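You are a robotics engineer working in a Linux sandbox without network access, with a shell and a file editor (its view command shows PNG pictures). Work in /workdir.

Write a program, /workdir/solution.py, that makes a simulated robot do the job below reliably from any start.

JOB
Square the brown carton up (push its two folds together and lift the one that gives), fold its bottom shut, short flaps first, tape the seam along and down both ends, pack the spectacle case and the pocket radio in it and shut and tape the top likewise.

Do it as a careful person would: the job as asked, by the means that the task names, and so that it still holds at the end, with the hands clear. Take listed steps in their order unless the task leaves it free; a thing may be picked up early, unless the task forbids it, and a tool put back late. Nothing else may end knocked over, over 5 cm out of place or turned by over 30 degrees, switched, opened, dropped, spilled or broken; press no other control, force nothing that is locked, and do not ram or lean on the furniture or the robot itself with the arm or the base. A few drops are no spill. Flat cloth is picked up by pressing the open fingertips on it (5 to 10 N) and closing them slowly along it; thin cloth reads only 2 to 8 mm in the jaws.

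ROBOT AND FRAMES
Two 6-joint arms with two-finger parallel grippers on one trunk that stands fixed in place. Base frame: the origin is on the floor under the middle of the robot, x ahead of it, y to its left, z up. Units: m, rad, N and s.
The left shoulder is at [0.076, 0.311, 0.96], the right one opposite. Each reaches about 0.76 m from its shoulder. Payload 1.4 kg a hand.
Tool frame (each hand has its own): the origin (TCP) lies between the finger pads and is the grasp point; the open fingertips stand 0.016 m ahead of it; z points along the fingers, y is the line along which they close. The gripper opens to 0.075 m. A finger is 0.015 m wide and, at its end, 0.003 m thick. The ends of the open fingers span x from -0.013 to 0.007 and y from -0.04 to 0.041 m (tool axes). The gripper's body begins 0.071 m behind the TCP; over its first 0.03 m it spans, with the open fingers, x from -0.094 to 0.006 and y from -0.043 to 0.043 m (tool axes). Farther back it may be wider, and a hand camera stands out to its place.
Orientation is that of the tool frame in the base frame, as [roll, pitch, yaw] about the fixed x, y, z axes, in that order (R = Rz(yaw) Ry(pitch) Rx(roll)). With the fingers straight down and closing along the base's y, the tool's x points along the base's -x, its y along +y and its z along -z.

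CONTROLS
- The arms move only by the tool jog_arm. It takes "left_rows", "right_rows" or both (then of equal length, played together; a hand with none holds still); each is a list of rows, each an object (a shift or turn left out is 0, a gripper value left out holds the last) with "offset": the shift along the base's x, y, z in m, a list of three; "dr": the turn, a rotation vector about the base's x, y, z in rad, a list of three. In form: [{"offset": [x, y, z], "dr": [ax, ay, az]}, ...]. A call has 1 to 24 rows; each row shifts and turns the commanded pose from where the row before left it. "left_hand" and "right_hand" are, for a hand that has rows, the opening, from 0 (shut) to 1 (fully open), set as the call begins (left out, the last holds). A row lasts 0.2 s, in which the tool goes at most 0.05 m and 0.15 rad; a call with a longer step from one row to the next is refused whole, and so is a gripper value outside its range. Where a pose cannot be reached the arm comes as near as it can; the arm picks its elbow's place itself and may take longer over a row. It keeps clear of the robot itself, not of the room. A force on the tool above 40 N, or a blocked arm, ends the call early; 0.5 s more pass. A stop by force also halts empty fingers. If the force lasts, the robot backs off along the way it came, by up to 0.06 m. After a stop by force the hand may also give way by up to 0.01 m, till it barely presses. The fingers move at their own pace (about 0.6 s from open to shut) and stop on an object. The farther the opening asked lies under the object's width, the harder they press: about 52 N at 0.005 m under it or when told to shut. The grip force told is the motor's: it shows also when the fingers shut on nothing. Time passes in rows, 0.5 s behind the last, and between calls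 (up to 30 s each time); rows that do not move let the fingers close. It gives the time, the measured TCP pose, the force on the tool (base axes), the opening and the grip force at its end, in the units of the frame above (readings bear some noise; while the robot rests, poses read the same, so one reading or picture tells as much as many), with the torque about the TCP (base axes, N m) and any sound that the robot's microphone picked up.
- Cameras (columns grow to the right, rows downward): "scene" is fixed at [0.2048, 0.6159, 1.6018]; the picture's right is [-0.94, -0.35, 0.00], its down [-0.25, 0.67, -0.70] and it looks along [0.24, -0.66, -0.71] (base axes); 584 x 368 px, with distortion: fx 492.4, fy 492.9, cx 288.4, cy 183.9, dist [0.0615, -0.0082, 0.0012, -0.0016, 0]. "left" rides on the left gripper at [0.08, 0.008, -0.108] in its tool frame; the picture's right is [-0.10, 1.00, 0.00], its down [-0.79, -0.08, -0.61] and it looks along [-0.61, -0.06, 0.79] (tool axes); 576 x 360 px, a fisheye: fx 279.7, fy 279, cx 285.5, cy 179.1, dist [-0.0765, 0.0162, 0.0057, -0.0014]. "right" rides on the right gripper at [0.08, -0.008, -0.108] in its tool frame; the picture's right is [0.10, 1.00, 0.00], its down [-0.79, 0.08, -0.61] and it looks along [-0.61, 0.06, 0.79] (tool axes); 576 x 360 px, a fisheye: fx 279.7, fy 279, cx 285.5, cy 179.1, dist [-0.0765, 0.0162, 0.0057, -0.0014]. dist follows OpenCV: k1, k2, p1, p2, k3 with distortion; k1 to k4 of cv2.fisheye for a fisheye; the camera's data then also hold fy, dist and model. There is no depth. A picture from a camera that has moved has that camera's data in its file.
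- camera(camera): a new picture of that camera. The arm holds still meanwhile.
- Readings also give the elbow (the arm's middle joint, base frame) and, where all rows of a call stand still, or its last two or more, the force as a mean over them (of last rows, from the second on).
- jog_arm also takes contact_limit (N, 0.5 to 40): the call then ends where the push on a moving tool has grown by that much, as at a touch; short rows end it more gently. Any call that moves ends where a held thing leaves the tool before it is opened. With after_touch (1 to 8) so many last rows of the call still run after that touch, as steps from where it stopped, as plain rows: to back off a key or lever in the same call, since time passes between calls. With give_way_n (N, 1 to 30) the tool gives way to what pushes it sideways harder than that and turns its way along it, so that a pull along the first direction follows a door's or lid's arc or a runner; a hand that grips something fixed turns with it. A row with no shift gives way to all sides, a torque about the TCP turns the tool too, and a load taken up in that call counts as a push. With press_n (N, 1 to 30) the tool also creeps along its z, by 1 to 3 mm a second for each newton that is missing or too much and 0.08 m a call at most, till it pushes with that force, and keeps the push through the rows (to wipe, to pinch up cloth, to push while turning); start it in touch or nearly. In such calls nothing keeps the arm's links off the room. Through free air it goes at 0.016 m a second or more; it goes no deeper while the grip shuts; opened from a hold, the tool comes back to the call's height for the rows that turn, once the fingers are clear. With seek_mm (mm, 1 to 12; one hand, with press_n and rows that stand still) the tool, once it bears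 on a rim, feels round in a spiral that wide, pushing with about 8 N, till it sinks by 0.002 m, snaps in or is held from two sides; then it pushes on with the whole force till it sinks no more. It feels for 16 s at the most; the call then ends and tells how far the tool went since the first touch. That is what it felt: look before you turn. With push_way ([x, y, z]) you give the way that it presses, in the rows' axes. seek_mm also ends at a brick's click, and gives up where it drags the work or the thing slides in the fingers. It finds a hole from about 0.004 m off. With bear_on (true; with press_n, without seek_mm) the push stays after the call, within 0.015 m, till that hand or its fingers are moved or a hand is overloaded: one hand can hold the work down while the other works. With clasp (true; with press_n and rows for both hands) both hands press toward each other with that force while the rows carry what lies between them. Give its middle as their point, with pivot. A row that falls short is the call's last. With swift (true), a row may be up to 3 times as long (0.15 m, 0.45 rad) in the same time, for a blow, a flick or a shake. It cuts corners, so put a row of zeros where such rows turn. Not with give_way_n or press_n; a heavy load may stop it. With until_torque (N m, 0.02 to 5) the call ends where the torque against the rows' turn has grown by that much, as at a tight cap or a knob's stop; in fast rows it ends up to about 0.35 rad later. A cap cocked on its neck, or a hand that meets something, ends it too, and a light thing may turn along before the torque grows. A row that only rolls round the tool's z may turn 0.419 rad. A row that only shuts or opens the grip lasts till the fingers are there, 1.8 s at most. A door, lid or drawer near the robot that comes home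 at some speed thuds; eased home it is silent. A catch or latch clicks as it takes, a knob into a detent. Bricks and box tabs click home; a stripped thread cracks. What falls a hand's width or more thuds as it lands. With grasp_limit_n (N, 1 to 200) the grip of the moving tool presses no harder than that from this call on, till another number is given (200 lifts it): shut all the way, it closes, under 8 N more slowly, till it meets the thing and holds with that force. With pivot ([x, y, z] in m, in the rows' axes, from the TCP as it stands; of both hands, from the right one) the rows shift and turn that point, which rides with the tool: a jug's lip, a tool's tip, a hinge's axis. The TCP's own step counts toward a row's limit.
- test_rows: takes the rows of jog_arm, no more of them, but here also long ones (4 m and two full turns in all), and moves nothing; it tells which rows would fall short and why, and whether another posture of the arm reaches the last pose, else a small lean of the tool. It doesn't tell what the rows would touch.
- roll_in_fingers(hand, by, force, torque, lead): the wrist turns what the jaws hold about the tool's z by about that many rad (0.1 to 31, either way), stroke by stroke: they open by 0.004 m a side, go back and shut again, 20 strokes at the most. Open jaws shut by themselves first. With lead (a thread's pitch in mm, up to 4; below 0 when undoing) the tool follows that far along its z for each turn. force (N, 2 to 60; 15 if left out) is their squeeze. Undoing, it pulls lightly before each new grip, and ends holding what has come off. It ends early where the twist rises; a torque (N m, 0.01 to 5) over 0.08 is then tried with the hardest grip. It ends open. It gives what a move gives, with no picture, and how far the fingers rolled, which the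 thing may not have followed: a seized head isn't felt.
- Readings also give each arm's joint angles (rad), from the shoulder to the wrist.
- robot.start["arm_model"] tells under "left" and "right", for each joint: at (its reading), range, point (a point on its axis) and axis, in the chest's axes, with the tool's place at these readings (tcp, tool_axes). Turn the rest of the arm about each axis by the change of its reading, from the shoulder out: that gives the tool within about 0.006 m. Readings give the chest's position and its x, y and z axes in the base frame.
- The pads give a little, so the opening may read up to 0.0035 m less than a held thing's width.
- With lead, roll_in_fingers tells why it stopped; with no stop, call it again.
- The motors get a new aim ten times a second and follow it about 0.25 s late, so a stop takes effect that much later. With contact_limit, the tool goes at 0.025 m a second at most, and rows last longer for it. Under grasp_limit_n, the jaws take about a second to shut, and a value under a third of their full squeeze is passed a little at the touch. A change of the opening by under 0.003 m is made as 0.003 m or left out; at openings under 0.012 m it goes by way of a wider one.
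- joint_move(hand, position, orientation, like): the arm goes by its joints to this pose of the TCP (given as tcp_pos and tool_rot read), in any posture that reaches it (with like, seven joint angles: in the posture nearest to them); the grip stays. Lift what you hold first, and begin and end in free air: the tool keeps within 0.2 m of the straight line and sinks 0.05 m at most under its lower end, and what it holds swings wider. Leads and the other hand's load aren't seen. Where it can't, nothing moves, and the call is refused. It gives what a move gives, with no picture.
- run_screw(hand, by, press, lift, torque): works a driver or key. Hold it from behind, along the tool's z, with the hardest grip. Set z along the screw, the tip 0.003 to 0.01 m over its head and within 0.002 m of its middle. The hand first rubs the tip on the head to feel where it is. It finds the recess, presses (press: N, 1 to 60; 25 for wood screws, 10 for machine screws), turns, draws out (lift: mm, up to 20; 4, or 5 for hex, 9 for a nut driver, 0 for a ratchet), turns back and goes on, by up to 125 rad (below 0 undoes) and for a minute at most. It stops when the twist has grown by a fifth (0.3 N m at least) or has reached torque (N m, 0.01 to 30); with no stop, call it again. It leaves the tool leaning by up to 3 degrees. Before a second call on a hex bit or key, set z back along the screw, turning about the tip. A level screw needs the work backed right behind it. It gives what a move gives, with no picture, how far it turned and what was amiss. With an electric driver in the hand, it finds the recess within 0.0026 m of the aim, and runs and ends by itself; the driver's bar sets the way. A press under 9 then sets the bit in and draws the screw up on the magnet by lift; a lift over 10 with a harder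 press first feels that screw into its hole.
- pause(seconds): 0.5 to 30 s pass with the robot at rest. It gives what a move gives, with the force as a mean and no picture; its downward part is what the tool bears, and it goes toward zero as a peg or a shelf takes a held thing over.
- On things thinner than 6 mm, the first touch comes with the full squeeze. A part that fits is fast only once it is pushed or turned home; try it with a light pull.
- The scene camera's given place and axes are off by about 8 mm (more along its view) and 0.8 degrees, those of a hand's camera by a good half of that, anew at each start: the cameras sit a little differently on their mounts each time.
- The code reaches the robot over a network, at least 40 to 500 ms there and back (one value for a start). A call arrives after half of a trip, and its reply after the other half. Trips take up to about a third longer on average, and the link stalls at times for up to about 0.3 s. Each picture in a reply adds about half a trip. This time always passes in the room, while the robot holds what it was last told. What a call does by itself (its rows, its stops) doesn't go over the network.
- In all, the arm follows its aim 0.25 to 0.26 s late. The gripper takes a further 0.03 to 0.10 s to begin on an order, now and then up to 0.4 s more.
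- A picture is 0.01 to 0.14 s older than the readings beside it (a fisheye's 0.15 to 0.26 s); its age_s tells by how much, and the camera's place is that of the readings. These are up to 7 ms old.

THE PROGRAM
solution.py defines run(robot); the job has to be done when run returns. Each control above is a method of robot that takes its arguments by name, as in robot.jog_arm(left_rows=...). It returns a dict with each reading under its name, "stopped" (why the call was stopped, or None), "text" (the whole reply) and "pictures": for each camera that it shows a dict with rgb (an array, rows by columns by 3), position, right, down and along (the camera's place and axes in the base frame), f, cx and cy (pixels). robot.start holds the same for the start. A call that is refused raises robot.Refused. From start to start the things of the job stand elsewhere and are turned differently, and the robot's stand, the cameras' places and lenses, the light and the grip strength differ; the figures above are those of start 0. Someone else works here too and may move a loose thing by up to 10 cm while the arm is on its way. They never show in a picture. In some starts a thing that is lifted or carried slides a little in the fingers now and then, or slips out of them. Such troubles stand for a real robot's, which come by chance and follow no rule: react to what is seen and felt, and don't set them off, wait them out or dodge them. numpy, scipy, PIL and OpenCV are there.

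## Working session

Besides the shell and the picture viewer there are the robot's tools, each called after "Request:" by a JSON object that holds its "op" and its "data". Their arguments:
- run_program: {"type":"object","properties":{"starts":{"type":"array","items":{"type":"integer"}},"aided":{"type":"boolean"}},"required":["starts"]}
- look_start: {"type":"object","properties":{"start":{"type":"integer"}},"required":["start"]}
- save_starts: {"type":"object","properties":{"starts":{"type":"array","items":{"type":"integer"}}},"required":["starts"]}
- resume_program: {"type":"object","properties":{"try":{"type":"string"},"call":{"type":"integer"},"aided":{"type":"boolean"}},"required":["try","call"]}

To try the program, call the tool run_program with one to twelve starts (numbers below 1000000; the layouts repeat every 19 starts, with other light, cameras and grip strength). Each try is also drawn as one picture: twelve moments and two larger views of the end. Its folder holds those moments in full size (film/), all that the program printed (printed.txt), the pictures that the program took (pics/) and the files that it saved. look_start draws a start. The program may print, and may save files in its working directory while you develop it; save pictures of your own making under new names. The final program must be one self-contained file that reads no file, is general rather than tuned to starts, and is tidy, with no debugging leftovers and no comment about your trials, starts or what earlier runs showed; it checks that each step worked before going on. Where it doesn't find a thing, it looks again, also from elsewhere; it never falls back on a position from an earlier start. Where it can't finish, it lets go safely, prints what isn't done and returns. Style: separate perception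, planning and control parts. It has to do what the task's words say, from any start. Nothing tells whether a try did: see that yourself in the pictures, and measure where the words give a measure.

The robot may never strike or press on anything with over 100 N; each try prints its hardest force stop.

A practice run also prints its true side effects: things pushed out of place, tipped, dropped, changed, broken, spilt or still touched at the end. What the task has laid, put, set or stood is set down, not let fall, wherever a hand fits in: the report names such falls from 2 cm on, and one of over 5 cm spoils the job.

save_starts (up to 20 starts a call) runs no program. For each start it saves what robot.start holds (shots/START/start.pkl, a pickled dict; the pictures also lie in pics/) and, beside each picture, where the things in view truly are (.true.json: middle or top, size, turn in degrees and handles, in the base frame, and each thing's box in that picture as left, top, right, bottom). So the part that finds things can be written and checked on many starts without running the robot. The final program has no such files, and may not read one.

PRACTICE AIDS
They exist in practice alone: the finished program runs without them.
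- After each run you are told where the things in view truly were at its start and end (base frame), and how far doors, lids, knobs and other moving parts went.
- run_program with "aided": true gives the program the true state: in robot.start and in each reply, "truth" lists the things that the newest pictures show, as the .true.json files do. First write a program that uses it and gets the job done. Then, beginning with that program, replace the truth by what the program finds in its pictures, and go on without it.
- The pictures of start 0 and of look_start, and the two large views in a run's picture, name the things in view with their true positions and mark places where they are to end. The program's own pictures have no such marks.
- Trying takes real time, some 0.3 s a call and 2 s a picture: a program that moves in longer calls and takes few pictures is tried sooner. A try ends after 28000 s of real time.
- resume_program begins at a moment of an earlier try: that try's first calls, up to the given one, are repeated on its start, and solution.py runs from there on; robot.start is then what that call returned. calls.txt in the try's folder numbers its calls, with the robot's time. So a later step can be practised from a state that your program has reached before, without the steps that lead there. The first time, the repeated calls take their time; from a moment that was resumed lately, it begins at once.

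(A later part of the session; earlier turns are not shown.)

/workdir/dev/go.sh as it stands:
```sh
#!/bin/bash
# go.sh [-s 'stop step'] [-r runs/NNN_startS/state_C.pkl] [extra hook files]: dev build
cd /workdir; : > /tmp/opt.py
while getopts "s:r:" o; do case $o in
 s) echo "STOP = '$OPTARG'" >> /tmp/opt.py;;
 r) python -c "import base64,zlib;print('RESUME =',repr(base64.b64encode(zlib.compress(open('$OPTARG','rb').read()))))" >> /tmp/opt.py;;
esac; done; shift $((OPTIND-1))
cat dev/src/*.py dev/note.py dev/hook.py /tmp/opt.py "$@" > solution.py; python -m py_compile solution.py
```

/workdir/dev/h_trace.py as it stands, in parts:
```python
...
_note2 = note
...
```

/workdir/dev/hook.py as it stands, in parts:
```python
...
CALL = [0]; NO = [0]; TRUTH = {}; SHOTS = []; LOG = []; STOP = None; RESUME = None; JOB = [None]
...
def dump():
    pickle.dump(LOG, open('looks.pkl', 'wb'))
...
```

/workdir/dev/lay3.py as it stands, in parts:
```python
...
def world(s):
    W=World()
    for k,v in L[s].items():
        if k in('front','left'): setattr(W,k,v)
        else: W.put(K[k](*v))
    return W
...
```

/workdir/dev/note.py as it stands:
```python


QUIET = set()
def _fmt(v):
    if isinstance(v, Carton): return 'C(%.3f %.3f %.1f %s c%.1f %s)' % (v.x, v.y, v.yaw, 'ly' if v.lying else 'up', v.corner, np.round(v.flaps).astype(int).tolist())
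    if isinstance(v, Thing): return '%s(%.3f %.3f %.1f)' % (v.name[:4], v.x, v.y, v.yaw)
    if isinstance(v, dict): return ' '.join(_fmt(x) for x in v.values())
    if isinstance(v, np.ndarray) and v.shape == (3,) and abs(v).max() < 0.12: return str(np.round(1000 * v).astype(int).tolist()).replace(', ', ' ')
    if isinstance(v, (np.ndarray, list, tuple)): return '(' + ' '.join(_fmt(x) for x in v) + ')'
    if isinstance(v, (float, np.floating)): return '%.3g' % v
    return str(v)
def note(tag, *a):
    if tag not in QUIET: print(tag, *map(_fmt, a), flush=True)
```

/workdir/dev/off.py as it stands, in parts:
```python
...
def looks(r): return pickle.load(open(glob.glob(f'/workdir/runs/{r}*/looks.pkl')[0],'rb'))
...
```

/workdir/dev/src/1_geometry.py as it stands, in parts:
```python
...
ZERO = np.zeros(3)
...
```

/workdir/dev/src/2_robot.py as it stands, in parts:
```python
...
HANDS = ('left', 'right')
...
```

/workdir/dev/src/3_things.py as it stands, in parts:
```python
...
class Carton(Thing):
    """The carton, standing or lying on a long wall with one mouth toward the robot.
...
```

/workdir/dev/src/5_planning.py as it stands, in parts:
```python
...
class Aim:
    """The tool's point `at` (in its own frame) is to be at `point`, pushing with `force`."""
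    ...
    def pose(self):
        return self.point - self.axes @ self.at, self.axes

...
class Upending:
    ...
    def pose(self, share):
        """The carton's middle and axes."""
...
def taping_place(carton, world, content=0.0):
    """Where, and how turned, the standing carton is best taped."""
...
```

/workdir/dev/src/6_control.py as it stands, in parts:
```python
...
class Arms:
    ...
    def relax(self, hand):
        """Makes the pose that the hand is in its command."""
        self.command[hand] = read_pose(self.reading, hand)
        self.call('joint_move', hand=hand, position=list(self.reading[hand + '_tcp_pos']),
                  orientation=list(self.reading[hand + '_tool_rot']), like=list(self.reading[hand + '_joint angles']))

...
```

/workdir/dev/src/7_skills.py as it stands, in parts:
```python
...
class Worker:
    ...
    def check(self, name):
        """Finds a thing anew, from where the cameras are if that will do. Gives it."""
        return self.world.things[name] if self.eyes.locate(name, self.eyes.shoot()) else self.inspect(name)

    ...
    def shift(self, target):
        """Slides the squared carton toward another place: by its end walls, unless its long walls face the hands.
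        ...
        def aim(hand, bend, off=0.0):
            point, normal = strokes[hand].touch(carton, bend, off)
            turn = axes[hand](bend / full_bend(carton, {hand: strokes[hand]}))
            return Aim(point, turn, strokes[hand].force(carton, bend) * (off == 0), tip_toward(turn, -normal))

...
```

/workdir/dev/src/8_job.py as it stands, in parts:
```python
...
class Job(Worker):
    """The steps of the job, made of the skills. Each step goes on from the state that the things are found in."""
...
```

```bash
cd /workdir; awk '/folding the top shut/{f=1} f' runs/087_start34/detail.txt | grep -E "look|place|attitude|TROUBLE" | cut -c1-260 | tail -22; cat dev/mont.py; ls runs/087_start34/film runs/087_start34/pics | grep -v json | tr '\n' ' ' | tail -c 900
```

```text
  #527 look ok 0.74/3.9 0.74/3.9 C(0.422 -0.123 -81.8 up c90.2 [4, -2, 0, -1]) ERR 3 0 z0.782 y0.5 t90 c=87 b:90/90/90/90 t:0/-0/-1/0
  #568 look ok 0.92/3.7 C(0.422 -0.115 -82.9 up c90.2 [92, 82, -1, 31]) ERR 6 -0 z0.782 y-0.3 t90 c=87 b:90/90/90/90 t:96/81/32/0
  #586 look ok 0.91/3.7 C(0.418 -0.121 -83.8 up c90.2 [92, 87, 31, 25]) ERR 7 -2 z0.782 y0.0 t90 c=90 b:90/90/90/90 t:96/85/26/32
place taping_place 0.514 (0.502 -0.0786 -38.8) -4.75
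attitude left 1.32 [0 0 0]
attitude right 0.615 (12.8 -4.2 9.85)
  #593 look ok 0.90/3.7 C(0.417 -0.122 -83.9 up c90.2 [92, 86, 31, 25]) ERR 6 -3 z0.782 y-0.1 t90 c=90 b:90/90/90/90 t:96/85/26/32
#601 TROUBLE ['fold_top', 'fold_long_flaps', 'move_carton', 'shift', 'clasp']
  #609 look ok 0.06/5.5,0.86/3.6 C(0.385 -0.142 -81.6 up c90.2 [92, 86, 33, 26]) ERR 5 -3 z0.782 y-0.9 t90 c=90 b:90/90/90/90 t:96/85/26/32
  #613 look ok 0.88/3.6 C(0.384 -0.141 -81.6 up c90.2 [92, 86, 33, 26]) ERR 4 -2 z0.782 y-0.9 t90 c=90 b:90/90/90/90 t:96/85/26/32
place taping_place 0.514 (0.502 -0.0786 -38.8) -4.34
attitude left 1.32 [0 0 0]
attitude right 0.61 (12.5 -1.26 3.3)
  #619 look ok 0.85/3.6 C(0.384 -0.141 -81.1 up c90.2 [92, 86, 30, 24]) ERR 4 -2 z0.782 y-0.4 t90 c=90 b:90/90/90/90 t:96/85/26/32
#627 TROUBLE ['fold_top', 'fold_long_flaps', 'move_carton', 'shift', 'clasp']
  #635 look ok 0.09/4.9,0.89/3.5 C(0.361 -0.155 -81.3 up c90.1 [92, 86, 34, 24]) ERR 3 -3 z0.782 y-1.1 t90 c=90 b:90/90/90/90 t:96/85/26/32
  #639 look ok 0.90/3.5 C(0.361 -0.154 -81.2 up c90.1 [92, 87, 34, 24]) ERR 3 -2 z0.782 y-1.0 t90 c=90 b:90/90/90/90 t:96/85/26/32
place taping_place 0.514 (0.502 -0.0786 -38.8) -4.13
attitude left 1.32 [0 0 0]
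attitude right 0.646 (14.3 -0.566 5.09)
  #645 look ok 0.84/3.6 C(0.361 -0.154 -80.6 up c90.1 [92, 89, 30, 25]) ERR 3 -2 z0.782 y-0.4 t90 c=90 b:90/90/90/90 t:96/85/26/32
#654 TROUBLE ['fold_top', 'fold_long_flaps', 'move_carton', 'shift', 'clasp']
import sys
from PIL import Image, ImageDraw
# usage: mont.py out cols scale files...
out=sys.argv[1]; cols=int(sys.argv[2]); sc=float(sys.argv[3]); fs=sys.argv[4:]
ims=[Image.open(f).convert('RGB') for f in fs]
W=int(max(i.size[0] for i in ims)*sc); H=int(max(i.size[1] for i in ims)*sc)
m=Image.new('RGB',(W*cols,H*((len(ims)+cols-1)//cols)))
for k,(f,i) in enumerate(zip(fs,ims)):
    i=i.resize((int(i.size[0]*sc),int(i.size[1]*sc)),Image.LANCZOS); ImageDraw.Draw(i).text((3,3),f.split('/')[-1][:-4],fill='yellow')
    m.paste(i,((k%cols)*W,(k//cols)*H))
m.save(out)
9_left.png 420_right.png 421_scene.png 438_left.png 439_right.png 440_scene.png 446_left.png 447_right.png 448_scene.png 463_left.png 464_right.png 465_scene.png 469_left.png 470_right.png 471_scene.png 481_left.png 482_right.png 483_scene.png 496_left.png 497_right.png 498_scene.png 502_left.png 503_right.png 504_scene.png 513_left.png 514_right.png 515_scene.png 531_left.png 532_right.png 533_scene.png 539_left.png 540_right.png 541_scene.png 553_left.png 554_right.png 555_scene.png 560_left.png 561_right.png 562_scene.png 602_left.png 603_right.png 604_scene.png 620_left.png 621_right.png 622_scene.png 627_left.png 628_right.png 629_scene.png 643_left.png 644_right.png 645_scene.png 647_left.png 648_right.png 649_scene.png 653_left.png 654_right.png 655_scene.png 669_left.png 670_right.png 671_scene.png 673_left.png 674_right.png 675_scene.png 679_left.png 680_right.png 681_scene.png 
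```

```bash
cd /workdir; cat dev/h_trace.py; python dev/mont.py /tmp/m.png 3 0.9 runs/087_start34/pics/{627_left,628_right,629_scene,643_left,644_right,645_scene}.png
```

```text
TRACE = {'peek'}
_note2 = note
def peek(tag=''):
    j = JOB[0]; TRUTH.clear()
    for c in ('scene', 'left', 'right'): j.arms.call('camera', camera=c)
    o = true_carton(TRUTH); W = {n.split()[2]: np.array(t['centre']) for n, t in TRUTH.items() if n.endswith('wall')}
    tips = []
    if 'left' in W and 'right' in W:
        u = unit(W['right'] - W['left']); f = np.cross(UP, u); tips = [(j.arms.point(h) - W[h]) @ np.stack([u, f, UP], 1) for h in HANDS]
    print('  #%d' % CALL[0], tag, _fmt(o.get('c', ZERO)), 'yaw %.0f roll %.0f tilt %s corner %s' % (o.get('yaw', 0), o.get('roll', 0), o.get('tilt'), o.get('corner')), o['flaps'], *map(_fmt, tips),
          *[np.round(j.arms.reading[h + '_force'], 0).astype(int).tolist() for h in HANDS])
def note(tag, *a):
    _note2(tag, *a)
    if tag in TRACE: peek(_fmt(a[0]))
```

```bash
cd /workdir; cat > /tmp/h1.py <<'E'
TRACE = {'clasp'}
MOST = 1
_fl = Job.fold_long_flaps
ON = [0]
def fl_(self):
    ON[0] = 1; _fl(self)
Job.fold_long_flaps = fl_
_note3 = note
def note(tag, *a):
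    if ON[0] and tag == 'clasp': print(tag, *map(_fmt, a)); _note3(tag, *a)
    else: _note2(tag, *a)
E
dev/go.sh -r runs/087_start34/state_498.pkl -s 'taping the top' dev/h_trace.py /tmp/h1.py
```

```text
(no output)
```

View /tmp/m.png

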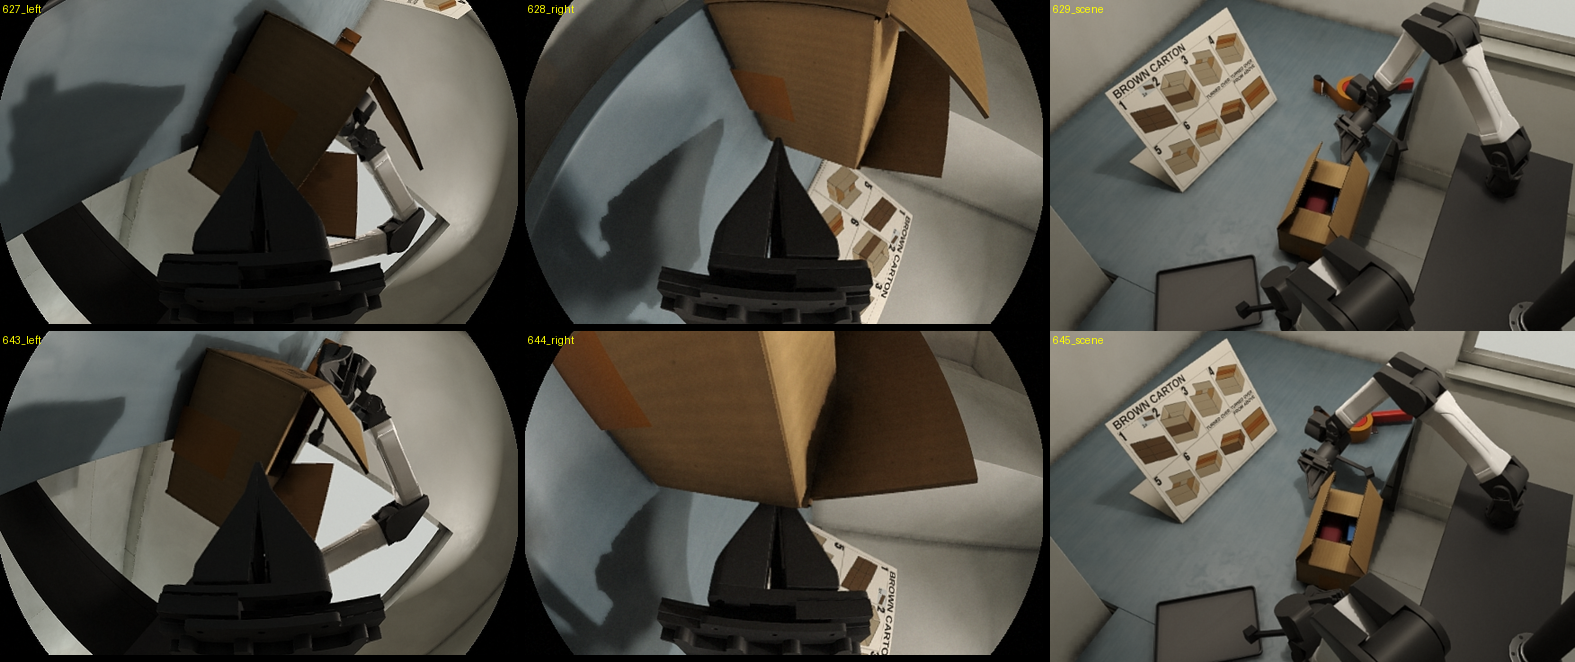

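Request:
{"op": "resume_program", "data": {"try": "087_start34", "call": 498, "aided": true}}

```text
start 34: the program ran to its end; ended at 1081 s after 155 calls; force stops 0; side effects: found tray was pushed out of place; picture: runs/088_start34/film.png
truly, at the start (base frame, m): brown carton middle [0.526, -0.253, 0.737], turned -84.0 degrees; spectacle case middle [0.528, 0.08, 0.757], turned -45.0 degrees; brown carton inside top [0.487, -0.257, 0.813], turned -84.0 degrees; pocket radio middle [0.584, 0.021, 0.77], turned 41.0 degrees; brown carton front bottom flap middle [0.443, -0.261, 0.737], turned to 0.0 degrees (shut 90.0, open 0.0); brown carton left bottom flap middle [0.443, -0.226, 0.743], turned to 0.0 degrees (shut 90.0, open 0.0); brown carton back bottom flap middle [0.458, -0.41, 0.746], turned to 0.0 degrees (shut 90.0, open 0.0); brown carton left wall middle [0.522, -0.218, 0.743], turned to 2.0 degrees (shut 90.0, open 0.0); brown carton back wall middle [0.541, -0.402, 0.746], turned to 178.0 degrees (shut 90.0, open 0.0); brown carton left top flap middle [0.602, -0.21, 0.743], turned to 0.0 degrees (shut 90.0, open 0.0); brown carton front top flap middle [0.609, -0.244, 0.737], turned to 0.0 degrees (shut 90.0, open 0.0); brown carton back top flap middle [0.624, -0.394, 0.746], turned to 0.0 degrees (shut 90.0, open 0.0)
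truly, at the end (base frame, m): brown carton middle [0.537, -0.029, 0.782], turned -39.0 degrees; spectacle case middle [0.529, -0.087, 0.76], turned -128.0 degrees; pocket radio middle [0.5, -0.132, 0.773], turned -33.0 degrees; brown carton back top flap middle [0.457, -0.123, 0.852], turned to 51.4 degrees (shut 90.0, open 0.0); brown carton front top flap middle [0.52, -0.051, 0.854], turned to 46.5 degrees (shut 90.0, open 0.0); brown carton left top flap middle [0.43, -0.042, 0.825], turned to 89.2 degrees (shut 90.0, open 0.0); brown carton right top flap middle [0.545, -0.134, 0.826], turned to 87.9 degrees (shut 90.0, open 0.0); brown carton back wall middle [0.438, -0.146, 0.782], turned to 88.7 degrees (shut 90.0, open 0.0); brown carton left wall middle [0.401, -0.017, 0.782], turned to 91.3 degrees (shut 90.0, open 0.0); brown carton back bottom flap middle [0.462, -0.117, 0.737], turned to 90.0 degrees (shut 90.0, open 0.0); brown carton left bottom flap middle [0.43, -0.042, 0.74], turned to 89.7 degrees (shut 90.0, open 0.0); brown carton right bottom flap middle [0.545, -0.134, 0.74], turned to 89.7 degrees (shut 90.0, open 0.0); lost property tray middle [0.562, 0.167, 0.742], turned -54.0 degrees; carton leaflet middle [0.844, -0.263, 0.868], turned -98.0 degrees
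truly, parts that move: brown carton front bottom flap turns from 90 (shut) to 0 (open) degrees: 0 at the start, -2.2 to 90.5 on the way, 90 at the end; brown carton left bottom flap turns from 90 (shut) to 0 (open) degrees: 0 at the start, 0 to 160.9 on the way, 89.7 at the end; brown carton back bottom flap turns from 90 (shut) to 0 (open) degrees: 0 at the start, -9 to 90.5 on the way, 90 at the end; brown carton left wall turns from 90 (shut) to 0 (open) degrees: 2 at the start, 2 to 135 on the way, 91.3 at the end; brown carton back wall turns from 90 (shut) to 0 (open) degrees: 178 at the start, 45 to 178 on the way, 88.7 at the end; brown carton left top flap turns from 90 (shut) to 0 (open) degrees: 0 at the start, 0 to 147.8 on the way, 89.2 at the end; brown carton front top flap turns from 90 (shut) to 0 (open) degrees: 0 at the start, -6 to 82.1 on the way, 46.5 at the end; brown carton back top flap turns from 90 (shut) to 0 (open) degrees: 0 at the start, -0.7 to 88.8 on the way, 51.4 at the end
#498 folding the  clasp 0 0.114 [0 0 3] [1 -2 3]
  #598 0 (0.415 -0.116 0.782) yaw -80 roll 0 tilt 90 corner 91.3 b:-/90/90/90 t:89/86/25/32 [-2 6 4] [11 10 3] [-3, 10, 2] [2, -9, -1]
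clasp 0 0.114 [1 -1 3] [2 -1 0]
  #602 0 (0.415 -0.117 0.782) yaw -80 roll 0 tilt 90 corner 91.3 b:-/90/90/90 t:89/86/25/32 [-2 7 3] [10 10 0] [-3, 10, 4] [1, -7, 0]
clasp 0.2 0.114 [1 -5 3] [2 -4 -2]
  #606 0.2 (0.43 -0.113 0.782) yaw -73 roll 0 tilt 90 corner 91.3 b:-/90/90/90 t:89/86/25/32 [-1 8 3] [10 14 -2] [-4, 7, 1] [0, -7, 1]
clasp 0.4 0.114 [1 -4 2] [3 -2 1]
  #610 0.4 (0.446 -0.105 0.782) yaw -65 roll 0 tilt 90 corner 91.3 b:-/90/-/90 t:89/86/25/32 [0 9 3] [10 14 1] [-5, 6, 1] [5, -10, 0]
clasp 0.6 0.113 [0 -2 1] [0 0 1]
  #614 0.6 (0.461 -0.0955 0.782) yaw -56 roll 0 tilt 90 corner 91.3 b:-/90/-/90 t:89/86/25/32 [1 9 2] [11 11 2] [-7, 6, 3] [5, -7, -1]
clasp 0.8 0.113 [-1 3 -1] [-3 2 1]
  #618 0.8 (0.474 -0.0865 0.782) yaw -48 roll 0 tilt 90 corner 91.3 b:-/90/-/90 t:89/86/25/32 [3 10 -1] [10 13 2] [-7, 8, 4] [4, -6, 2]
clasp 1 0.112 [0 4 -3] [-2 2 0]
  #622 1 (0.488 -0.082 0.782) yaw -41 roll 0 tilt 90 corner 91.3 b:-/90/-/90 t:89/86/25/32 [4 11 -2] [10 17 1] [-7, 6, 2] [2, -4, 2]
clasp 1 0.112 [0 3 -3] [-1 1 1]
  #626 1 (0.489 -0.0825 0.782) yaw -40 roll 0 tilt 90 corner 91.3 b:-/90/-/90 t:89/86/25/32 [4 10 -2] [11 17 3] [-7, 6, 3] [5, -6, 0]
#653 taping the t end #653 t=1080 cpu=16
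```

```bash
cd /workdir; ls runs | tail -3; for r in 087_start34 087_start36 087_start37 082_start24; do echo == $r; awk '/folding the top shut/{f=1} f' runs/$r/detail.txt | grep -E "look|place|attitude|TROUBLE" | grep -B4 -A2 TROUBLE | cut -c1-200 | head -8; done; awk '/folding the top shut/{f=1} f' runs/088_start34/detail.txt | grep -E "look|place|attitude|TROUBLE" | cut -c1-200 | tail -12
```

```text
087_start45
087_start48
088_start34
== 087_start34
place taping_place 0.514 (0.502 -0.0786 -38.8) -4.75
attitude left 1.32 [0 0 0]
attitude right 0.615 (12.8 -4.2 9.85)
  #593 look ok 0.90/3.7 C(0.417 -0.122 -83.9 up c90.2 [92, 86, 31, 25]) ERR 6 -3 z0.782 y-0.1 t90 c=90 b:90/90/90/90 t:96/85/26/32
#601 TROUBLE ['fold_top', 'fold_long_flaps', 'move_carton', 'shift', 'clasp']
  #609 look ok 0.06/5.5,0.86/3.6 C(0.385 -0.142 -81.6 up c90.2 [92, 86, 33, 26]) ERR 5 -3 z0.782 y-0.9 t90 c=90 b:90/90/90/90 t:96/85/26/32
  #613 look ok 0.88/3.6 C(0.384 -0.141 -81.6 up c90.2 [92, 86, 33, 26]) ERR 4 -2 z0.782 y-0.9 t90 c=90 b:90/90/90/90 t:96/85/26/32
place taping_place 0.514 (0.502 -0.0786 -38.8) -4.34
== 087_start36
place taping_place 0.513 (0.502 -0.084 -38.5) -5.01
attitude left 1.32 [0 0 0]
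attitude right 0.562 (12.2 -0.0881 16.5)
  #606 look ok 0.90/3.6 C(0.423 -0.134 -83.7 up c90.3 [93, 90, 30, 24]) ERR -0 0 z0.782 y-0.1 t90 c=90 b:90/-/90/90 t:96/84/26/31
#614 TROUBLE ['fold_top', 'fold_long_flaps', 'move_carton', 'shift', 'clasp']
  #622 look ok 0.15/4.6,0.90/3.5 C(0.399 -0.146 -71.2 up c90.2 [93, 90, 29, 25]) ERR -1 -1 z0.782 y0.0 t90 c=90 b:90/-/90/90 t:96/84/26/31
  #626 look ok 0.92/3.5 C(0.399 -0.146 -71.2 up c90.2 [93, 90, 30, 25]) ERR -1 -1 z0.782 y0.0 t90 c=90 b:90/-/90/90 t:96/84/26/31
== 087_start37
place taping_place 0.513 (0.502 -0.084 -38.5) -4.84
attitude left 1.32 [0 0 0]
attitude right 0.555 (14.3 -2.07 6.35)
  #550 look ok 0.86/3.7 C(0.415 -0.131 -84.2 up c90.3 [83, 90, 31, 25]) ERR -6 -6 z0.782 y-0.6 t90 c=90 b:90/-/90/90 t:96/85/26/32
#559 TROUBLE ['fold_top', 'fold_long_flaps', 'move_carton', 'shift', 'clasp']
  #567 look ok 0.30/5.3,0.89/3.7 C(0.420 -0.143 -74.2 up c90.3 [85, 90, 32, 26]) ERR -6 -6 z0.782 y-0.3 t90 c=90 b:90/90/90/- t:96/84/26/32
  #571 look ok 0.89/3.7 C(0.420 -0.143 -74.1 up c90.3 [85, 90, 32, 26]) ERR -6 -6 z0.782 y-0.3 t90 c=90 b:90/90/90/- t:96/84/26/32
== 082_start24
place taping_place 0.513 (0.502 -0.084 -38.5) -4.69
attitude left 1.32 [0 0 0]
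attitude right 0.471 (10.2 -7.38 18.5)
  #595 look ok 0.80/3.6 C(0.420 -0.125 -82.5 up c90.2 [93, 90, 31, 27]) ERR 1 1 z0.782 y0.3 t90 c=90 b:90/-/90/90 t:99/84/27/31
#604 TROUBLE ['fold_top', 'fold_long_flaps', 'move_carton', 'shift', 'clasp']
  #612 look ok 0.75/3.6,0.81/3.6 C(0.419 -0.134 -73.6 up c90.2 [92, 90, 29, 28]) ERR 3 2 z0.782 y0.1 t90 c=90 b:90/-/90/- t:99/84/27/31
  #616 look ok 0.81/3.6 C(0.419 -0.134 -73.6 up c90.2 [92, 90, 29, 28]) ERR 3 1 z0.782 y0.1 t90 c=90 b:-/-/90/- t:99/84/27/31
  #527 look ok 0.77/3.9 0.77/3.9 C(0.424 -0.122 -82.5 up c90.2 [4, -2, 1, -1]) ERR 3 0 z0.782 y0.1 t90 c=87 b:90/90/90/90 t:0/-0/-1/0
  #568 look ok 0.93/3.7 C(0.421 -0.112 -80.1 up c90.2 [92, 88, -1, 28]) ERR 6 -1 z0.782 y-0.2 t90 c=87 b:90/90/90/90 t:92/87/28/0
  #586 look ok 0.94/3.6 C(0.421 -0.118 -79.8 up c90.2 [92, 87, 32, 24]) ERR 6 -3 z0.782 y0.1 t90 c=91 b:90/90/90/90 t:89/86/25/32
place taping_place 0.514 (0.502 -0.0786 -38.8) -4.53
attitude left 1.32 [0 0 0]
attitude right 0.628 (15.7 -4.17 9.27)
  #592 look ok 0.86/3.7 C(0.420 -0.119 -80.1 up c90.2 [92, 87, 32, 23]) ERR 6 -4 z0.782 y-0.1 t90 c=91 b:-/90/90/90 t:89/86/25/32
  #631 look ok 0.88/3.6,0.17/4.9 C(0.494 -0.085 -40.4 up c90.2 [92, 78, 32, 23]) ERR 5 -2 z0.782 y0.0 t90 c=91 b:-/90/-/90 t:89/86/25/32
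attitude left 1.32 (0.0551 0.368 -0.326)
attitude right 1.32 [0 0 0]
  #637 look ok 0.91/3.6 C(0.494 -0.083 -40.3 up c90.1 [92, 77, 32, 23]) ERR 5 -1 z0.782 y0.1 t90 c=91 b:-/90/-/90 t:89/86/25/32
  #653 look ok 0.92/3.8,0.92/3.8 C(0.495 -0.089 -38.8 up c90.1 [92, 81, 50, 45]) ERR 7 -1 z0.782 y0.2 t90 c=91 b:90/90/-/90 t:89/88/46/51
```

```bash
cd /workdir; sed -n 1,260p dev/src/5_planning.py
```

```text
# ======================================================================================================================
# Planning
# ======================================================================================================================
@dataclass(frozen=True, eq=False)
class Aim:
    """The tool's point `at` (in its own frame) is to be at `point`, pushing with `force`."""
    point: np.ndarray
    axes: np.ndarray
    force: np.ndarray = field(default_factory=ZERO.copy)
    at: np.ndarray = field(default_factory=TIP.copy)

    def pose(self):
        return self.point - self.axes @ self.at, self.axes

    def moved(self, shift, force=ZERO):
        return Aim(self.point + shift, self.axes, force, self.at)

    def bearable(self, hand, most):
        """The aim with no more force than a command that leads by `most` gives; a longer lead counts as a block."""
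        arm = ARMS[hand]
        q = arm.solve(*self.pose())[0]
        lead = norm(arm.pose(q + arm.lead(q, self.at, self.force))[0] - arm.pose(q)[0])
        return self.moved(ZERO, self.force * most / max(lead, most))


def poses_of(aims):
    return tuple(map(np.array, zip(*(aim.pose() for aim in aims))))


def room(spheres, boxes, other=None):
    """The free distance round each sphere: to the table, the trunk, the boxes and the other arm's spheres."""
    centres = spheres[..., :3]
    free = np.minimum(centres[..., 2] - TABLE, box_distance(centres, boxes + [TRUNK]))
    if other is not None:
        free = np.minimum(free, sphere_distance(centres, other) - np.minimum(1.5 * spheres[..., 3], 0.025))
    return free - spheres[..., 3]


def route(arm, start, goal, shape, boxes, other):
    """Joint angles to pass through on the way to the goal, or None. Near its ends the way may be as tight as they."""
    levers = np.array([0.45, 0.45, 0.35, 0.2, 0.2, 0.08])
    steps = np.linspace(0, 1, 17)[:, None]
    rng = np.random.default_rng(0)

    def far(a, b):
        return norm((a - b) * levers)

    def free(q):
        return room(arm.spheres(q, shape), boxes, other).min(-1)

    at_start, at_goal = free(start) - 0.002, free(goal) - 0.002

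    def clear(q):
        need = np.minimum(0.03, np.minimum(at_start + 0.15 * far(q, start), at_goal + 0.15 * far(q, goal)))
        return (free(q) >= need) & (arm.solve(*arm.pose(q))[1] > 0)

    def joined(a, b):
        return clear(a[..., None, :] + (b - a)[..., None, :] * steps[1:-1]).all(-1)

    if joined(start, goal):
        return [goal]
    firsts = seconds = np.empty((0, 6))
    for spread in (0.2, 0.35, 0.5, 0.6, 0.8, 0.8):
        vias = start + (goal - start) * rng.random((200, 1)) + spread * rng.normal(size=(200, 6))
        vias = np.clip(vias, arm.LOW + 0.1, arm.HIGH - 0.1)
        vias = vias[clear(vias)]
        out, home = joined(start, vias), joined(goal, vias)
        if (out & home).any():
            vias = vias[out & home]
            return [vias[np.argmin(far(vias, start) + far(vias, goal))], goal]
        firsts, seconds = np.vstack([firsts, vias[out]]), np.vstack([seconds, vias[home]])
        if len(firsts) and len(seconds):
            length = far(firsts, start)[:, None] + far(firsts[:, None], seconds) + far(seconds, goal)
            i, j = np.unravel_index(np.argsort(length, axis=None)[:120], length.shape)
            good = np.flatnonzero(joined(firsts[i], seconds[j]))
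            if len(good):
                return [firsts[i[good[0]]], seconds[j[good[0]]], goal]
    return None


def way_out(hand, tcp, axes, shape, boxes, other):
    """The shift that gets a hand clear of what it touches: back along its fingers and up, unless that is barred."""
    arm, liked = ARMS[hand], unit(0.7 * UP - axes[:, 2])

    def score(ways):
        q, margin = arm.solve(tcp + unit(ways)[:, None] * np.array([[0.015], [0.035], [0.06]]), axes)
        free = np.minimum(room(arm.spheres(q, shape), boxes, other).min(-1), 0.025)
        return free.mean(-1) / 0.01 + np.minimum(10 * margin.min(-1), 1) + unit(ways) @ liked

    return 0.06 * unit(maximise(score, liked, [0.6] * 3, 48, 4)[1])


def viewpoint(hand, target, wanted, boxes, other):
    """An aim from which the hand's camera has the target in the free part of its picture, near the wanted place."""
    arm, place, shape = ARMS[hand], camera_mount(hand)[0], hand_spheres(OPEN)

    def poses(p):
        eye = wanted + p[:, :3]
        sight = unit(target - eye)
        axes = frame(sight, unit(arm.base - target) * [1, 1, 0] - 0.5 * UP) @ about(2, p[:, 3]) @ about(1, 0.3 + p[:, 4])
        return eye - axes @ place, axes

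    def score(p):
        q, margin = arm.solve(*poses(p))
        free = room(arm.spheres(q, shape), boxes, other).min(-1)
        return np.minimum(margin / 0.1, 2) + np.minimum(free / 0.045, 1) - 2 * norm(p[:, :3]) - 0.05 * np.abs(p[:, 3]) - 6 * p[:, 4] ** 2

    tcp, axes = poses(maximise(score, np.zeros(5), [0.05, 0.05, 0.05, 0.5, 0.06])[1][None])
    return Aim(tcp[0], axes[0], at=ZERO)


def ease(hand, tcp, axes, scenes, shape, other=None):
    """How easily a hand takes a row of poses, each among its own boxes: 1 is ample, below 0 it cannot."""
    q, margin = ARMS[hand].solve(tcp, axes)
    spheres = ARMS[hand].spheres(q, shape)
    free = np.stack([room(spheres[..., k, :, :], boxes, other) for k, boxes in enumerate(scenes)], -2)
    from_tips = np.r_[norm((shape[:, :3] - TIP) * [1, 0, 1]), np.ones(len(Arm.LINK_RADII))]
    return np.minimum(np.minimum(margin / 0.35, (free / np.minimum(0.25 * from_tips, 0.02)).min(-1)), 1.2)


def overall(eases):
    return eases.min(-1) + 0.1 * eases.mean(-1)


ATTITUDES = np.array([tool(yaw, tilt, roll) for yaw in range(0, 360, 20) for tilt in (10, 28, 46, 64, 80)
                      for roll in range(0, 360, 30)])


def attitude(hand, points, shares, scenes, other=None, tilt=90, spin=ZERO):
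    """The easiest axes for a shut hand whose tip goes through the points, as a function of the share of the way.

    On the way the hand turns by about the rotation vector `spin`. Also gives how easy it is.
    """
    points, shape = np.array(points), hand_spheres(0)

    def rate(axes):
        eases = ease(hand, points - axes @ TIP, axes, scenes, shape, other)
        return overall(eases - 3 * np.maximum(cos(tilt) + axes[..., 2, 2], 0))

    def varied(seed, p, shares):
        turn = (p[..., None, 3:] + spin / 2) * (2 * np.clip(shares, 0, 1)[:, None] - 1)
        return turned(turn) @ turned(p[..., None, :3]) @ seed

    tried = varied(ATTITUDES[:, None], np.zeros(6), shares)
    reached = np.argsort(-ARMS[hand].solve(points - tried @ TIP, tried)[1].min(-1))[:300]
    seeds, scores, best = ATTITUDES[reached], rate(tried[reached]), []
    for _ in range(3):
        seed = seeds[np.argmax(scores)]
        scores[(seeds * seed).sum((1, 2)) > 2.2] = -np.inf
        best.append((*maximise(lambda p: rate(varied(seed, p, shares)) - (0.15 + 0.7 * norm(spin)) * norm(p[:, 3:]),
                               np.zeros(6), [0.2] * 3 + [0.12] * 3), seed))
    score, p, seed = max(best, key=lambda found: found[0])
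    note('attitude', hand, score, np.degrees(2 * p[3:] + spin))
    return (lambda share: varied(seed, p, [share])[0]), score


def footing(carton, world):
    """How well a carton is placed: 1 if it is well on the table and clear of the other things, below 0 if it is not."""
    hull = carton.hull()[0]
    inside = carton.x - world.front - (0.06 if carton.lying or carton.shut else np.abs(hull.axes[0]) @ hull.half - 0.025)
    return min(inside, *(plan_distance(hull, box) for box in world.surroundings() + world.reserved)) / 0.018


def best_place(thing, rate, start, spread, content=0.0):
    """The thing at the place that rates best, sought round an x, y and yaw; it stays if that gains less than `content`."""
    score, best = maximise(lambda rows: np.array([rate(thing.at(row, row[2])) for row in rows]), start, spread, 40, 6)
    note('place', rate.__qualname__.split('.')[0], score, best, rate(thing))
    return thing if rate(thing) > score - content else thing.at(best, best[2])


class Squaring:
    """The aims that raise the walls of a lying carton. The left fingertips stand on the table, a little way off its left
    fold; the right ones push it up to them and drive its other fold.
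    """
    TIP_CORNERS = lattice((-0.013, 0.007), (-0.003, 0.003), 0.016)
    PRISING_ATTITUDES = ((30, 28, 15), (50, 25, 10), (65, 22, 0))

    def __init__(self, carton, prising_attitude=PRISING_ATTITUDES[0]):
        self.carton, self.along, self.prising_attitude = carton, carton.along, np.array(prising_attitude)
        self.left_fold = carton.place + TABLE * UP - (HALF_LENGTH + HALF_WIDTH * cos(carton.corner) + 0.013) * self.along
        for self.left_swing in (10, -8, -18):
            if ARMS['left'].solve(*self.backing(0).pose())[1] > 0.4:
                break
        for self.right_swing in (0, 10, 20, 30):
            if ARMS['right'].solve(*self.ramping(12, 0.042).pose())[1] > 0.25:
                break

    def right_fold(self, corner):
        return self.left_fold + 2 * (HALF_LENGTH + HALF_WIDTH * cos(corner)) * self.along + 2 * HALF_WIDTH * sin(corner) * UP

    def raised(self, corner):
        """The carton with its left fold where it is and its walls at another angle."""
        place = self.left_fold + (HALF_LENGTH + HALF_WIDTH * cos(corner)) * self.along
        return replace(self.carton.at(place, self.carton.yaw), corner=corner)

    def nudge(self, point, side, swing, tilt, lean, force):
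        """The tips' lowest corner is at the point's height and their leading corner over it."""
        axes = tool(self.carton.yaw + 90 - side * swing, tilt) @ about(0, np.radians(side * lean))
        corners = self.TIP_CORNERS @ axes.T
        leading = corners[np.argmax(corners @ (side * self.along + 0.3 * UP))]
        return Aim(point - [leading[0], leading[1], corners[:, 2].min()] + axes @ TIP, axes, force)

    def backing(self, corner, off=0.0, up=0.0, force=ZERO):
        point = self.left_fold - off * self.along + up * UP
        return self.nudge(point, 1, self.left_swing, 5, np.interp(corner, [20, 90], [33, 42]), force)

    def prising(self, corner, off=0.0, up=0.002, force=ZERO):
        """The tips' corner on the right fold, low enough for a push toward the left fold to lift it."""
        share = np.clip((corner - 15) / 30, 0, 1)
        point = self.right_fold(corner) + off * self.along + (up - 0.005 * min(1, corner / 10)) * UP
        return self.nudge(point, -1, *((1 - share) * self.prising_attitude + share * np.array([0, 32, 42])), force)

    def ramping(self, corner, off=0.0, up=0.0, force=ZERO):
        """The sloping back of the shut fingers under the raised right fold."""
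        lean, back = np.interp(corner, [12, 95, 125], [28, 0, -5]), heading(self.carton.yaw - self.right_swing)
        axes = frame(-UP * cos(lean) - back * sin(lean) + (0.3 + self.right_swing / 150) * self.carton.across, back)
        point = self.right_fold(corner) + (off + 0.002) * self.along + (2 * CARD + up) * UP
        return Aim(point, axes, force, np.array([-0.031, 0, -0.001]))

    def postures(self, hand):
        """A hand's joint angles at some stations of the work, and how far they are from its limits."""
        if hand == 'left':
            return ARMS[hand].solve(*poses_of([self.backing(0, 0.008), self.backing(90)]))
        aims = [self.prising(0, 0.034), self.prising(14, 0.035), self.ramping(12, 0.04), *map(self.ramping, (50, 90, 135))]
        return ARMS[hand].solve(*poses_of(aims))

    def ease(self, boxes):
        worst = np.inf
        for hand in HANDS:
            q, margin = self.postures(hand)
            spheres = ARMS[hand].spheres(q, hand_spheres(0))
            free = box_distance(spheres[..., :3], boxes + [TRUNK]) - spheres[..., 3]
            worst = min(worst, margin.min() / 0.25, free.min() / 0.015)
        return min(worst, 1) + (self.left_swing - self.right_swing) / 300


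def squaring_place(world):
    """The nearest place at which the flat carton can be squared and stood up with ease, even if it lies a little off."""
    carton, boxes = world.carton, world.surroundings()
    standing = folding_place(Carton(0, 0, 0, lying=False), world)

    def rate(there):
        squarings = [Squaring(there.at(there.place + [0.006 * way, 0, 0], there.yaw - 2.5 * way)) for way in (-1, 1)]
        upending = Upending(Squaring(there).raised(90), standing).ease(np.array([Upending.PINCH]), boxes, 3)[0]
        eases = [squaring.ease(boxes) for squaring in squarings]
        return min(*eases, footing(there, world) + 0.3, upending + 0.1, 0.9) - 0.8 * there.apart(carton)

    return best_place(carton, rate, [0.47, np.clip(carton.y, -0.2, -0.12), -97], [0.03, 0.03, 8], 0.2)


def pinching(centre, axes, wall, angle, slant, side, reach):
    """The TCP and the tool's axes for fingers astride a long flap of a carton with that middle and those axes.

    The fingers slant to the right in the flap's plane; they are `side` along the flap and `reach` from its hinge.
    """
    out = OUTWARD[wall][1]
    flap = about(0, np.radians(out * angle))
    point = np.stack(np.broadcast_arrays(side, out * CARD / 2, reach), -1)
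    own = [0, out * HALF_WIDTH, HALF_HEIGHT] + np.einsum('...ij,...j->...i', flap, point)
    return centre + own @ axes.T, axes @ flap @ about(1, np.radians(180 - slant))
```

```bash
cd /workdir; cat > dev/at.py <<'E'
"""at.py RUN CALL STEP: writes /tmp/state_at.pkl, the state at the last look up to that call (hands relaxed on resuming)."""
import sys, pickle, glob, re
run, call, step = sys.argv[1], int(sys.argv[2]), sys.argv[3]
c = max(k for k in (int(re.findall(r'state_(\d+)', f)[0]) for f in glob.glob(f'runs/{run}/state_*.pkl')) if k <= call)
S = pickle.load(open(f'runs/{run}/state_{c}.pkl', 'rb'))
L = [l for l in pickle.load(open(f'runs/{run}/looks.pkl', 'rb')) if l['call'] <= call][-1]
S['job']['world'], S['arms']['calibration'], S['call'], S['step'] = L['world'], L['cal'], call, step
pickle.dump(S, open('/tmp/state_at.pkl', 'wb')); print(c, L['call'], L['name'])
E
cat > dev/h_at.py <<'E'
_init_at = Job.__init__
def init_at(self, robot):
    _init_at(self, robot)
    for hand in HANDS:
        self.arms.relax(hand); self.arms.bias[hand] = np.zeros(6); self.arms.aim[hand] = Aim(*self.arms.pose(hand), at=ZERO)
Job.__init__ = init_at
E
python dev/at.py 087_start34 586 'folding the top shut'
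cat > /tmp/h1.py <<'E'
TRACE = {'clasp'}
MOST = 1
def ft(self):
    self.check(Carton.name); self.shift(taping_place(self.world.carton, self.world)); self.check(Carton.name)
Job.fold_top = ft
_att = attitude
def attitude(hand, *a, **k):
    f, s = _att(hand, *a, **k); print(hand, round(s, 2), [(f(t).T.round(2).tolist()) for t in (0, 1)]); return f, s
_note3 = note
def note(tag, *a):
    if tag == 'clasp': print(tag, *map(_fmt, a))
    _note3(tag, *a)
E
dev/go.sh -r /tmp/state_at.pkl -s 'taping the top' dev/h_at.py dev/h_trace.py /tmp/h1.py
```

```text
498 586 carton
```

Request:
{"op": "resume_program", "data": {"try": "087_start34", "call": 586, "aided": true}}

```text
start 34: the program ran to its end; ended at 1039 s after 39 calls; force stops 0; side effects: found tray was pushed out of place; carton right is still touched; carton left is still touched; carton is still touched; picture: runs/089_start34/film.png
truly, at the start (base frame, m): brown carton middle [0.526, -0.253, 0.737], turned -84.0 degrees; spectacle case middle [0.528, 0.08, 0.757], turned -45.0 degrees; brown carton inside top [0.487, -0.257, 0.813], turned -84.0 degrees; pocket radio middle [0.584, 0.021, 0.77], turned 41.0 degrees; brown carton front bottom flap middle [0.443, -0.261, 0.737], turned to 0.0 degrees (shut 90.0, open 0.0); brown carton left bottom flap middle [0.443, -0.226, 0.743], turned to 0.0 degrees (shut 90.0, open 0.0); brown carton back bottom flap middle [0.458, -0.41, 0.746], turned to 0.0 degrees (shut 90.0, open 0.0); brown carton left wall middle [0.522, -0.218, 0.743], turned to 2.0 degrees (shut 90.0, open 0.0); brown carton back wall middle [0.541, -0.402, 0.746], turned to 178.0 degrees (shut 90.0, open 0.0); brown carton left top flap middle [0.602, -0.21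, 0.743], turned to 0.0 degrees (shut 90.0, open 0.0); brown carton front top flap middle [0.609, -0.244, 0.737], turned to 0.0 degrees (shut 90.0, open 0.0); brown carton back top flap middle [0.624, -0.394, 0.746], turned to 0.0 degrees (shut 90.0, open 0.0)
truly, at the end (base frame, m): brown carton middle [0.467, -0.122, 0.782], turned -79.0 degrees; spectacle case middle [0.425, -0.163, 0.76], turned -168.0 degrees; brown carton inside top [0.392, -0.137, 0.743], turned -79.0 degrees; pocket radio middle [0.373, -0.18, 0.773], turned -74.0 degrees; brown carton left wall middle [0.369, -0.027, 0.782], turned to 90.4 degrees (shut 90.0, open 0.0); brown carton left top flap middle [0.377, -0.064, 0.82], turned to 96.0 degrees (shut 90.0, open 0.0); brown carton left bottom flap middle [0.377, -0.064, 0.74], turned to 89.7 degrees (shut 90.0, open 0.0); brown carton front bottom flap middle [0.43, -0.129, 0.737], turned to 90.0 degrees (shut 90.0, open 0.0); brown carton front top flap middle [0.451, -0.125, 0.862], turned to 26.3 degrees (shut 90.0, open 0.0); brown carton right top flap middle [0.407, -0.209, 0.828], turned to 84.6 degrees (shut 90.0, open 0.0); brown carton right bottom flap middle [0.407, -0.209, 0.74], turned to 89.7 degrees (shut 90.0, open 0.0); brown carton right wall middle [0.414, -0.246, 0.782], turned to 90.4 degrees (shut 90.0, open 0.0); brown carton back bottom flap middle [0.354, -0.143, 0.737], turned to 90.0 degrees (shut 90.0, open 0.0); brown carton back top flap middle [0.336, -0.147, 0.861], turned to 31.5 degrees (shut 90.0, open 0.0); brown carton back wall middle [0.316, -0.151, 0.782], turned to 89.6 degrees (shut 90.0, open 0.0); lost property tray middle [0.562, 0.167, 0.742], turned -54.0 degrees
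truly, parts that move: brown carton front bottom flap turns from 90 (shut) to 0 (open) degrees: 0 at the start, 0 to 90.3 on the way, 90 at the end; brown carton left bottom flap turns from 90 (shut) to 0 (open) degrees: 0 at the start, 0 to 90 on the way, 89.7 at the end; brown carton back bottom flap turns from 90 (shut) to 0 (open) degrees: 0 at the start, 0 to 90.3 on the way, 90 at the end; brown carton left wall turns from 90 (shut) to 0 (open) degrees: 2 at the start, 2 to 90.4 on the way, 90.4 at the end; brown carton back wall turns from 90 (shut) to 0 (open) degrees: 178 at the start, 89.6 to 178 on the way, 89.6 at the end; brown carton left top flap turns from 90 (shut) to 0 (open) degrees: 0 at the start, 0 to 158.8 on the way, 96 at the end; brown carton front top flap turns from 90 (shut) to 0 (open) degrees: 0 at the start, -1.4 to 60.9 on the way, 26.3 at the end; brown carton back top flap turns from 90 (shut) to 0 (open) degrees: 0 at the start, -0.9 to 60.3 on the way, 31.5 at the end
#588 folding the  left 1.32 [[[0.81, 0.37, -0.45], [0.56, -0.29, 0.78], [0.16, -0.89, -0.44]], [[0.81, 0.37, -0.45], [0.56, -0.29, 0.78], [0.16, -0.89, -0.44]]]
right 0.62 [[[-0.9, 0.44, 0.03], [0.22, 0.38, 0.9], [0.38, 0.81, -0.44]], [[-0.96, 0.27, 0.05], [0.1, 0.2, 0.97], [0.26, 0.94, -0.22]]]
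clasp 0 0.113 [-1 0 -1] [-1 0 2]
  #605 0 (0.411 -0.118 0.782) yaw -84 roll 0 tilt 90 corner 90.4 b:90/90/90/90 t:96/85/26/32 [2 8 -3] [10 8 1] [-1, 7, 0] [1, -8, -1]
clasp 0 0.114 [0 0 -1] [0 -1 -1]
  #609 0 (0.411 -0.118 0.782) yaw -84 roll 0 tilt 90 corner 90.4 b:90/90/90/90 t:96/85/26/32 [2 9 -3] [11 8 -1] [-1, 7, 0] [1, -7, 0]
clasp 0.167 0.114 [5 -1 1] [2 -2 1]
  #613 0.167 (0.405 -0.117 0.782) yaw -80 roll 0 tilt 90 corner 90.4 b:90/90/90/90 t:96/85/26/32 [2 26 0] [11 37 1] [-2, 6, -2] [1, -7, 2]
clasp 0.333 0.114 [3 1 -1] [1 0 0]
  #617 0.333 (0.391 -0.12 0.782) yaw -72 roll 0 tilt 90 corner 90.4 b:90/90/90/90 t:96/85/26/32 [2 52 -1] [11 65 0] [-1, 5, -4] [2, -6, 1]
clasp 0.5 0.109 [2 2 0] [-8 8 0]
  #621 0.5 (0.38 -0.129 0.782) yaw -67 roll 0 tilt 90 corner 90.4 b:90/90/90/90 t:96/85/26/32 [3 74 1] [1 94 1] [-2, 5, -2] [-1, -3, 0]
clasp 0.667 0.0866 [14 -12 21] [-19 18 4]
  #625 0.667 (0.391 -0.137 0.782) yaw -78 roll 0 tilt 90 corner 90.4 b:90/90/90/90 t:96/85/26/32 [2 52 22] (-0.0581 0.124 0.00392) [-1, 3, -3] [0, -2, 1]
#625 TROUBLE ['ft', 'shift', 'clasp']
end #625 t=1038 cpu=3
```

```bash
cd /workdir; ls runs/089_start34/pics | grep png | tail -22 | tr '\n' ' '; ls runs/088_start34/pics | grep png | tail -40 | tr '\n' ' '
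```

```text
648_scene.png 653_left.png 654_right.png 655_scene.png 659_scene.png 660_left.png 661_right.png 663_scene.png 664_left.png 665_right.png 667_scene.png 668_left.png 669_right.png 671_scene.png 672_left.png 673_right.png 675_scene.png 676_left.png 677_right.png 679_scene.png 680_left.png 681_right.png 620_scene.png 636_left.png 637_right.png 638_scene.png 642_left.png 643_right.png 644_scene.png 648_scene.png 649_left.png 650_right.png 652_scene.png 653_left.png 654_right.png 656_scene.png 657_left.png 658_right.png 660_scene.png 661_left.png 662_right.png 664_scene.png 665_left.png 666_right.png 668_scene.png 669_left.png 670_right.png 672_scene.png 673_left.png 674_right.png 676_scene.png 677_left.png 678_right.png 681_left.png 682_right.png 683_scene.png 687_left.png 688_right.png 689_scene.png 703_left.png 704_right.png 705_scene.png 
```

```bash
cd /workdir; python dev/mont.py /tmp/m.png 3 0.9 runs/089_start34/pics/{664_left,665_right,663_scene,672_left,673_right,671_scene}.png runs/088_start34/pics/{661_left,662_right,660_scene}.png
```

```text
(no output)
```

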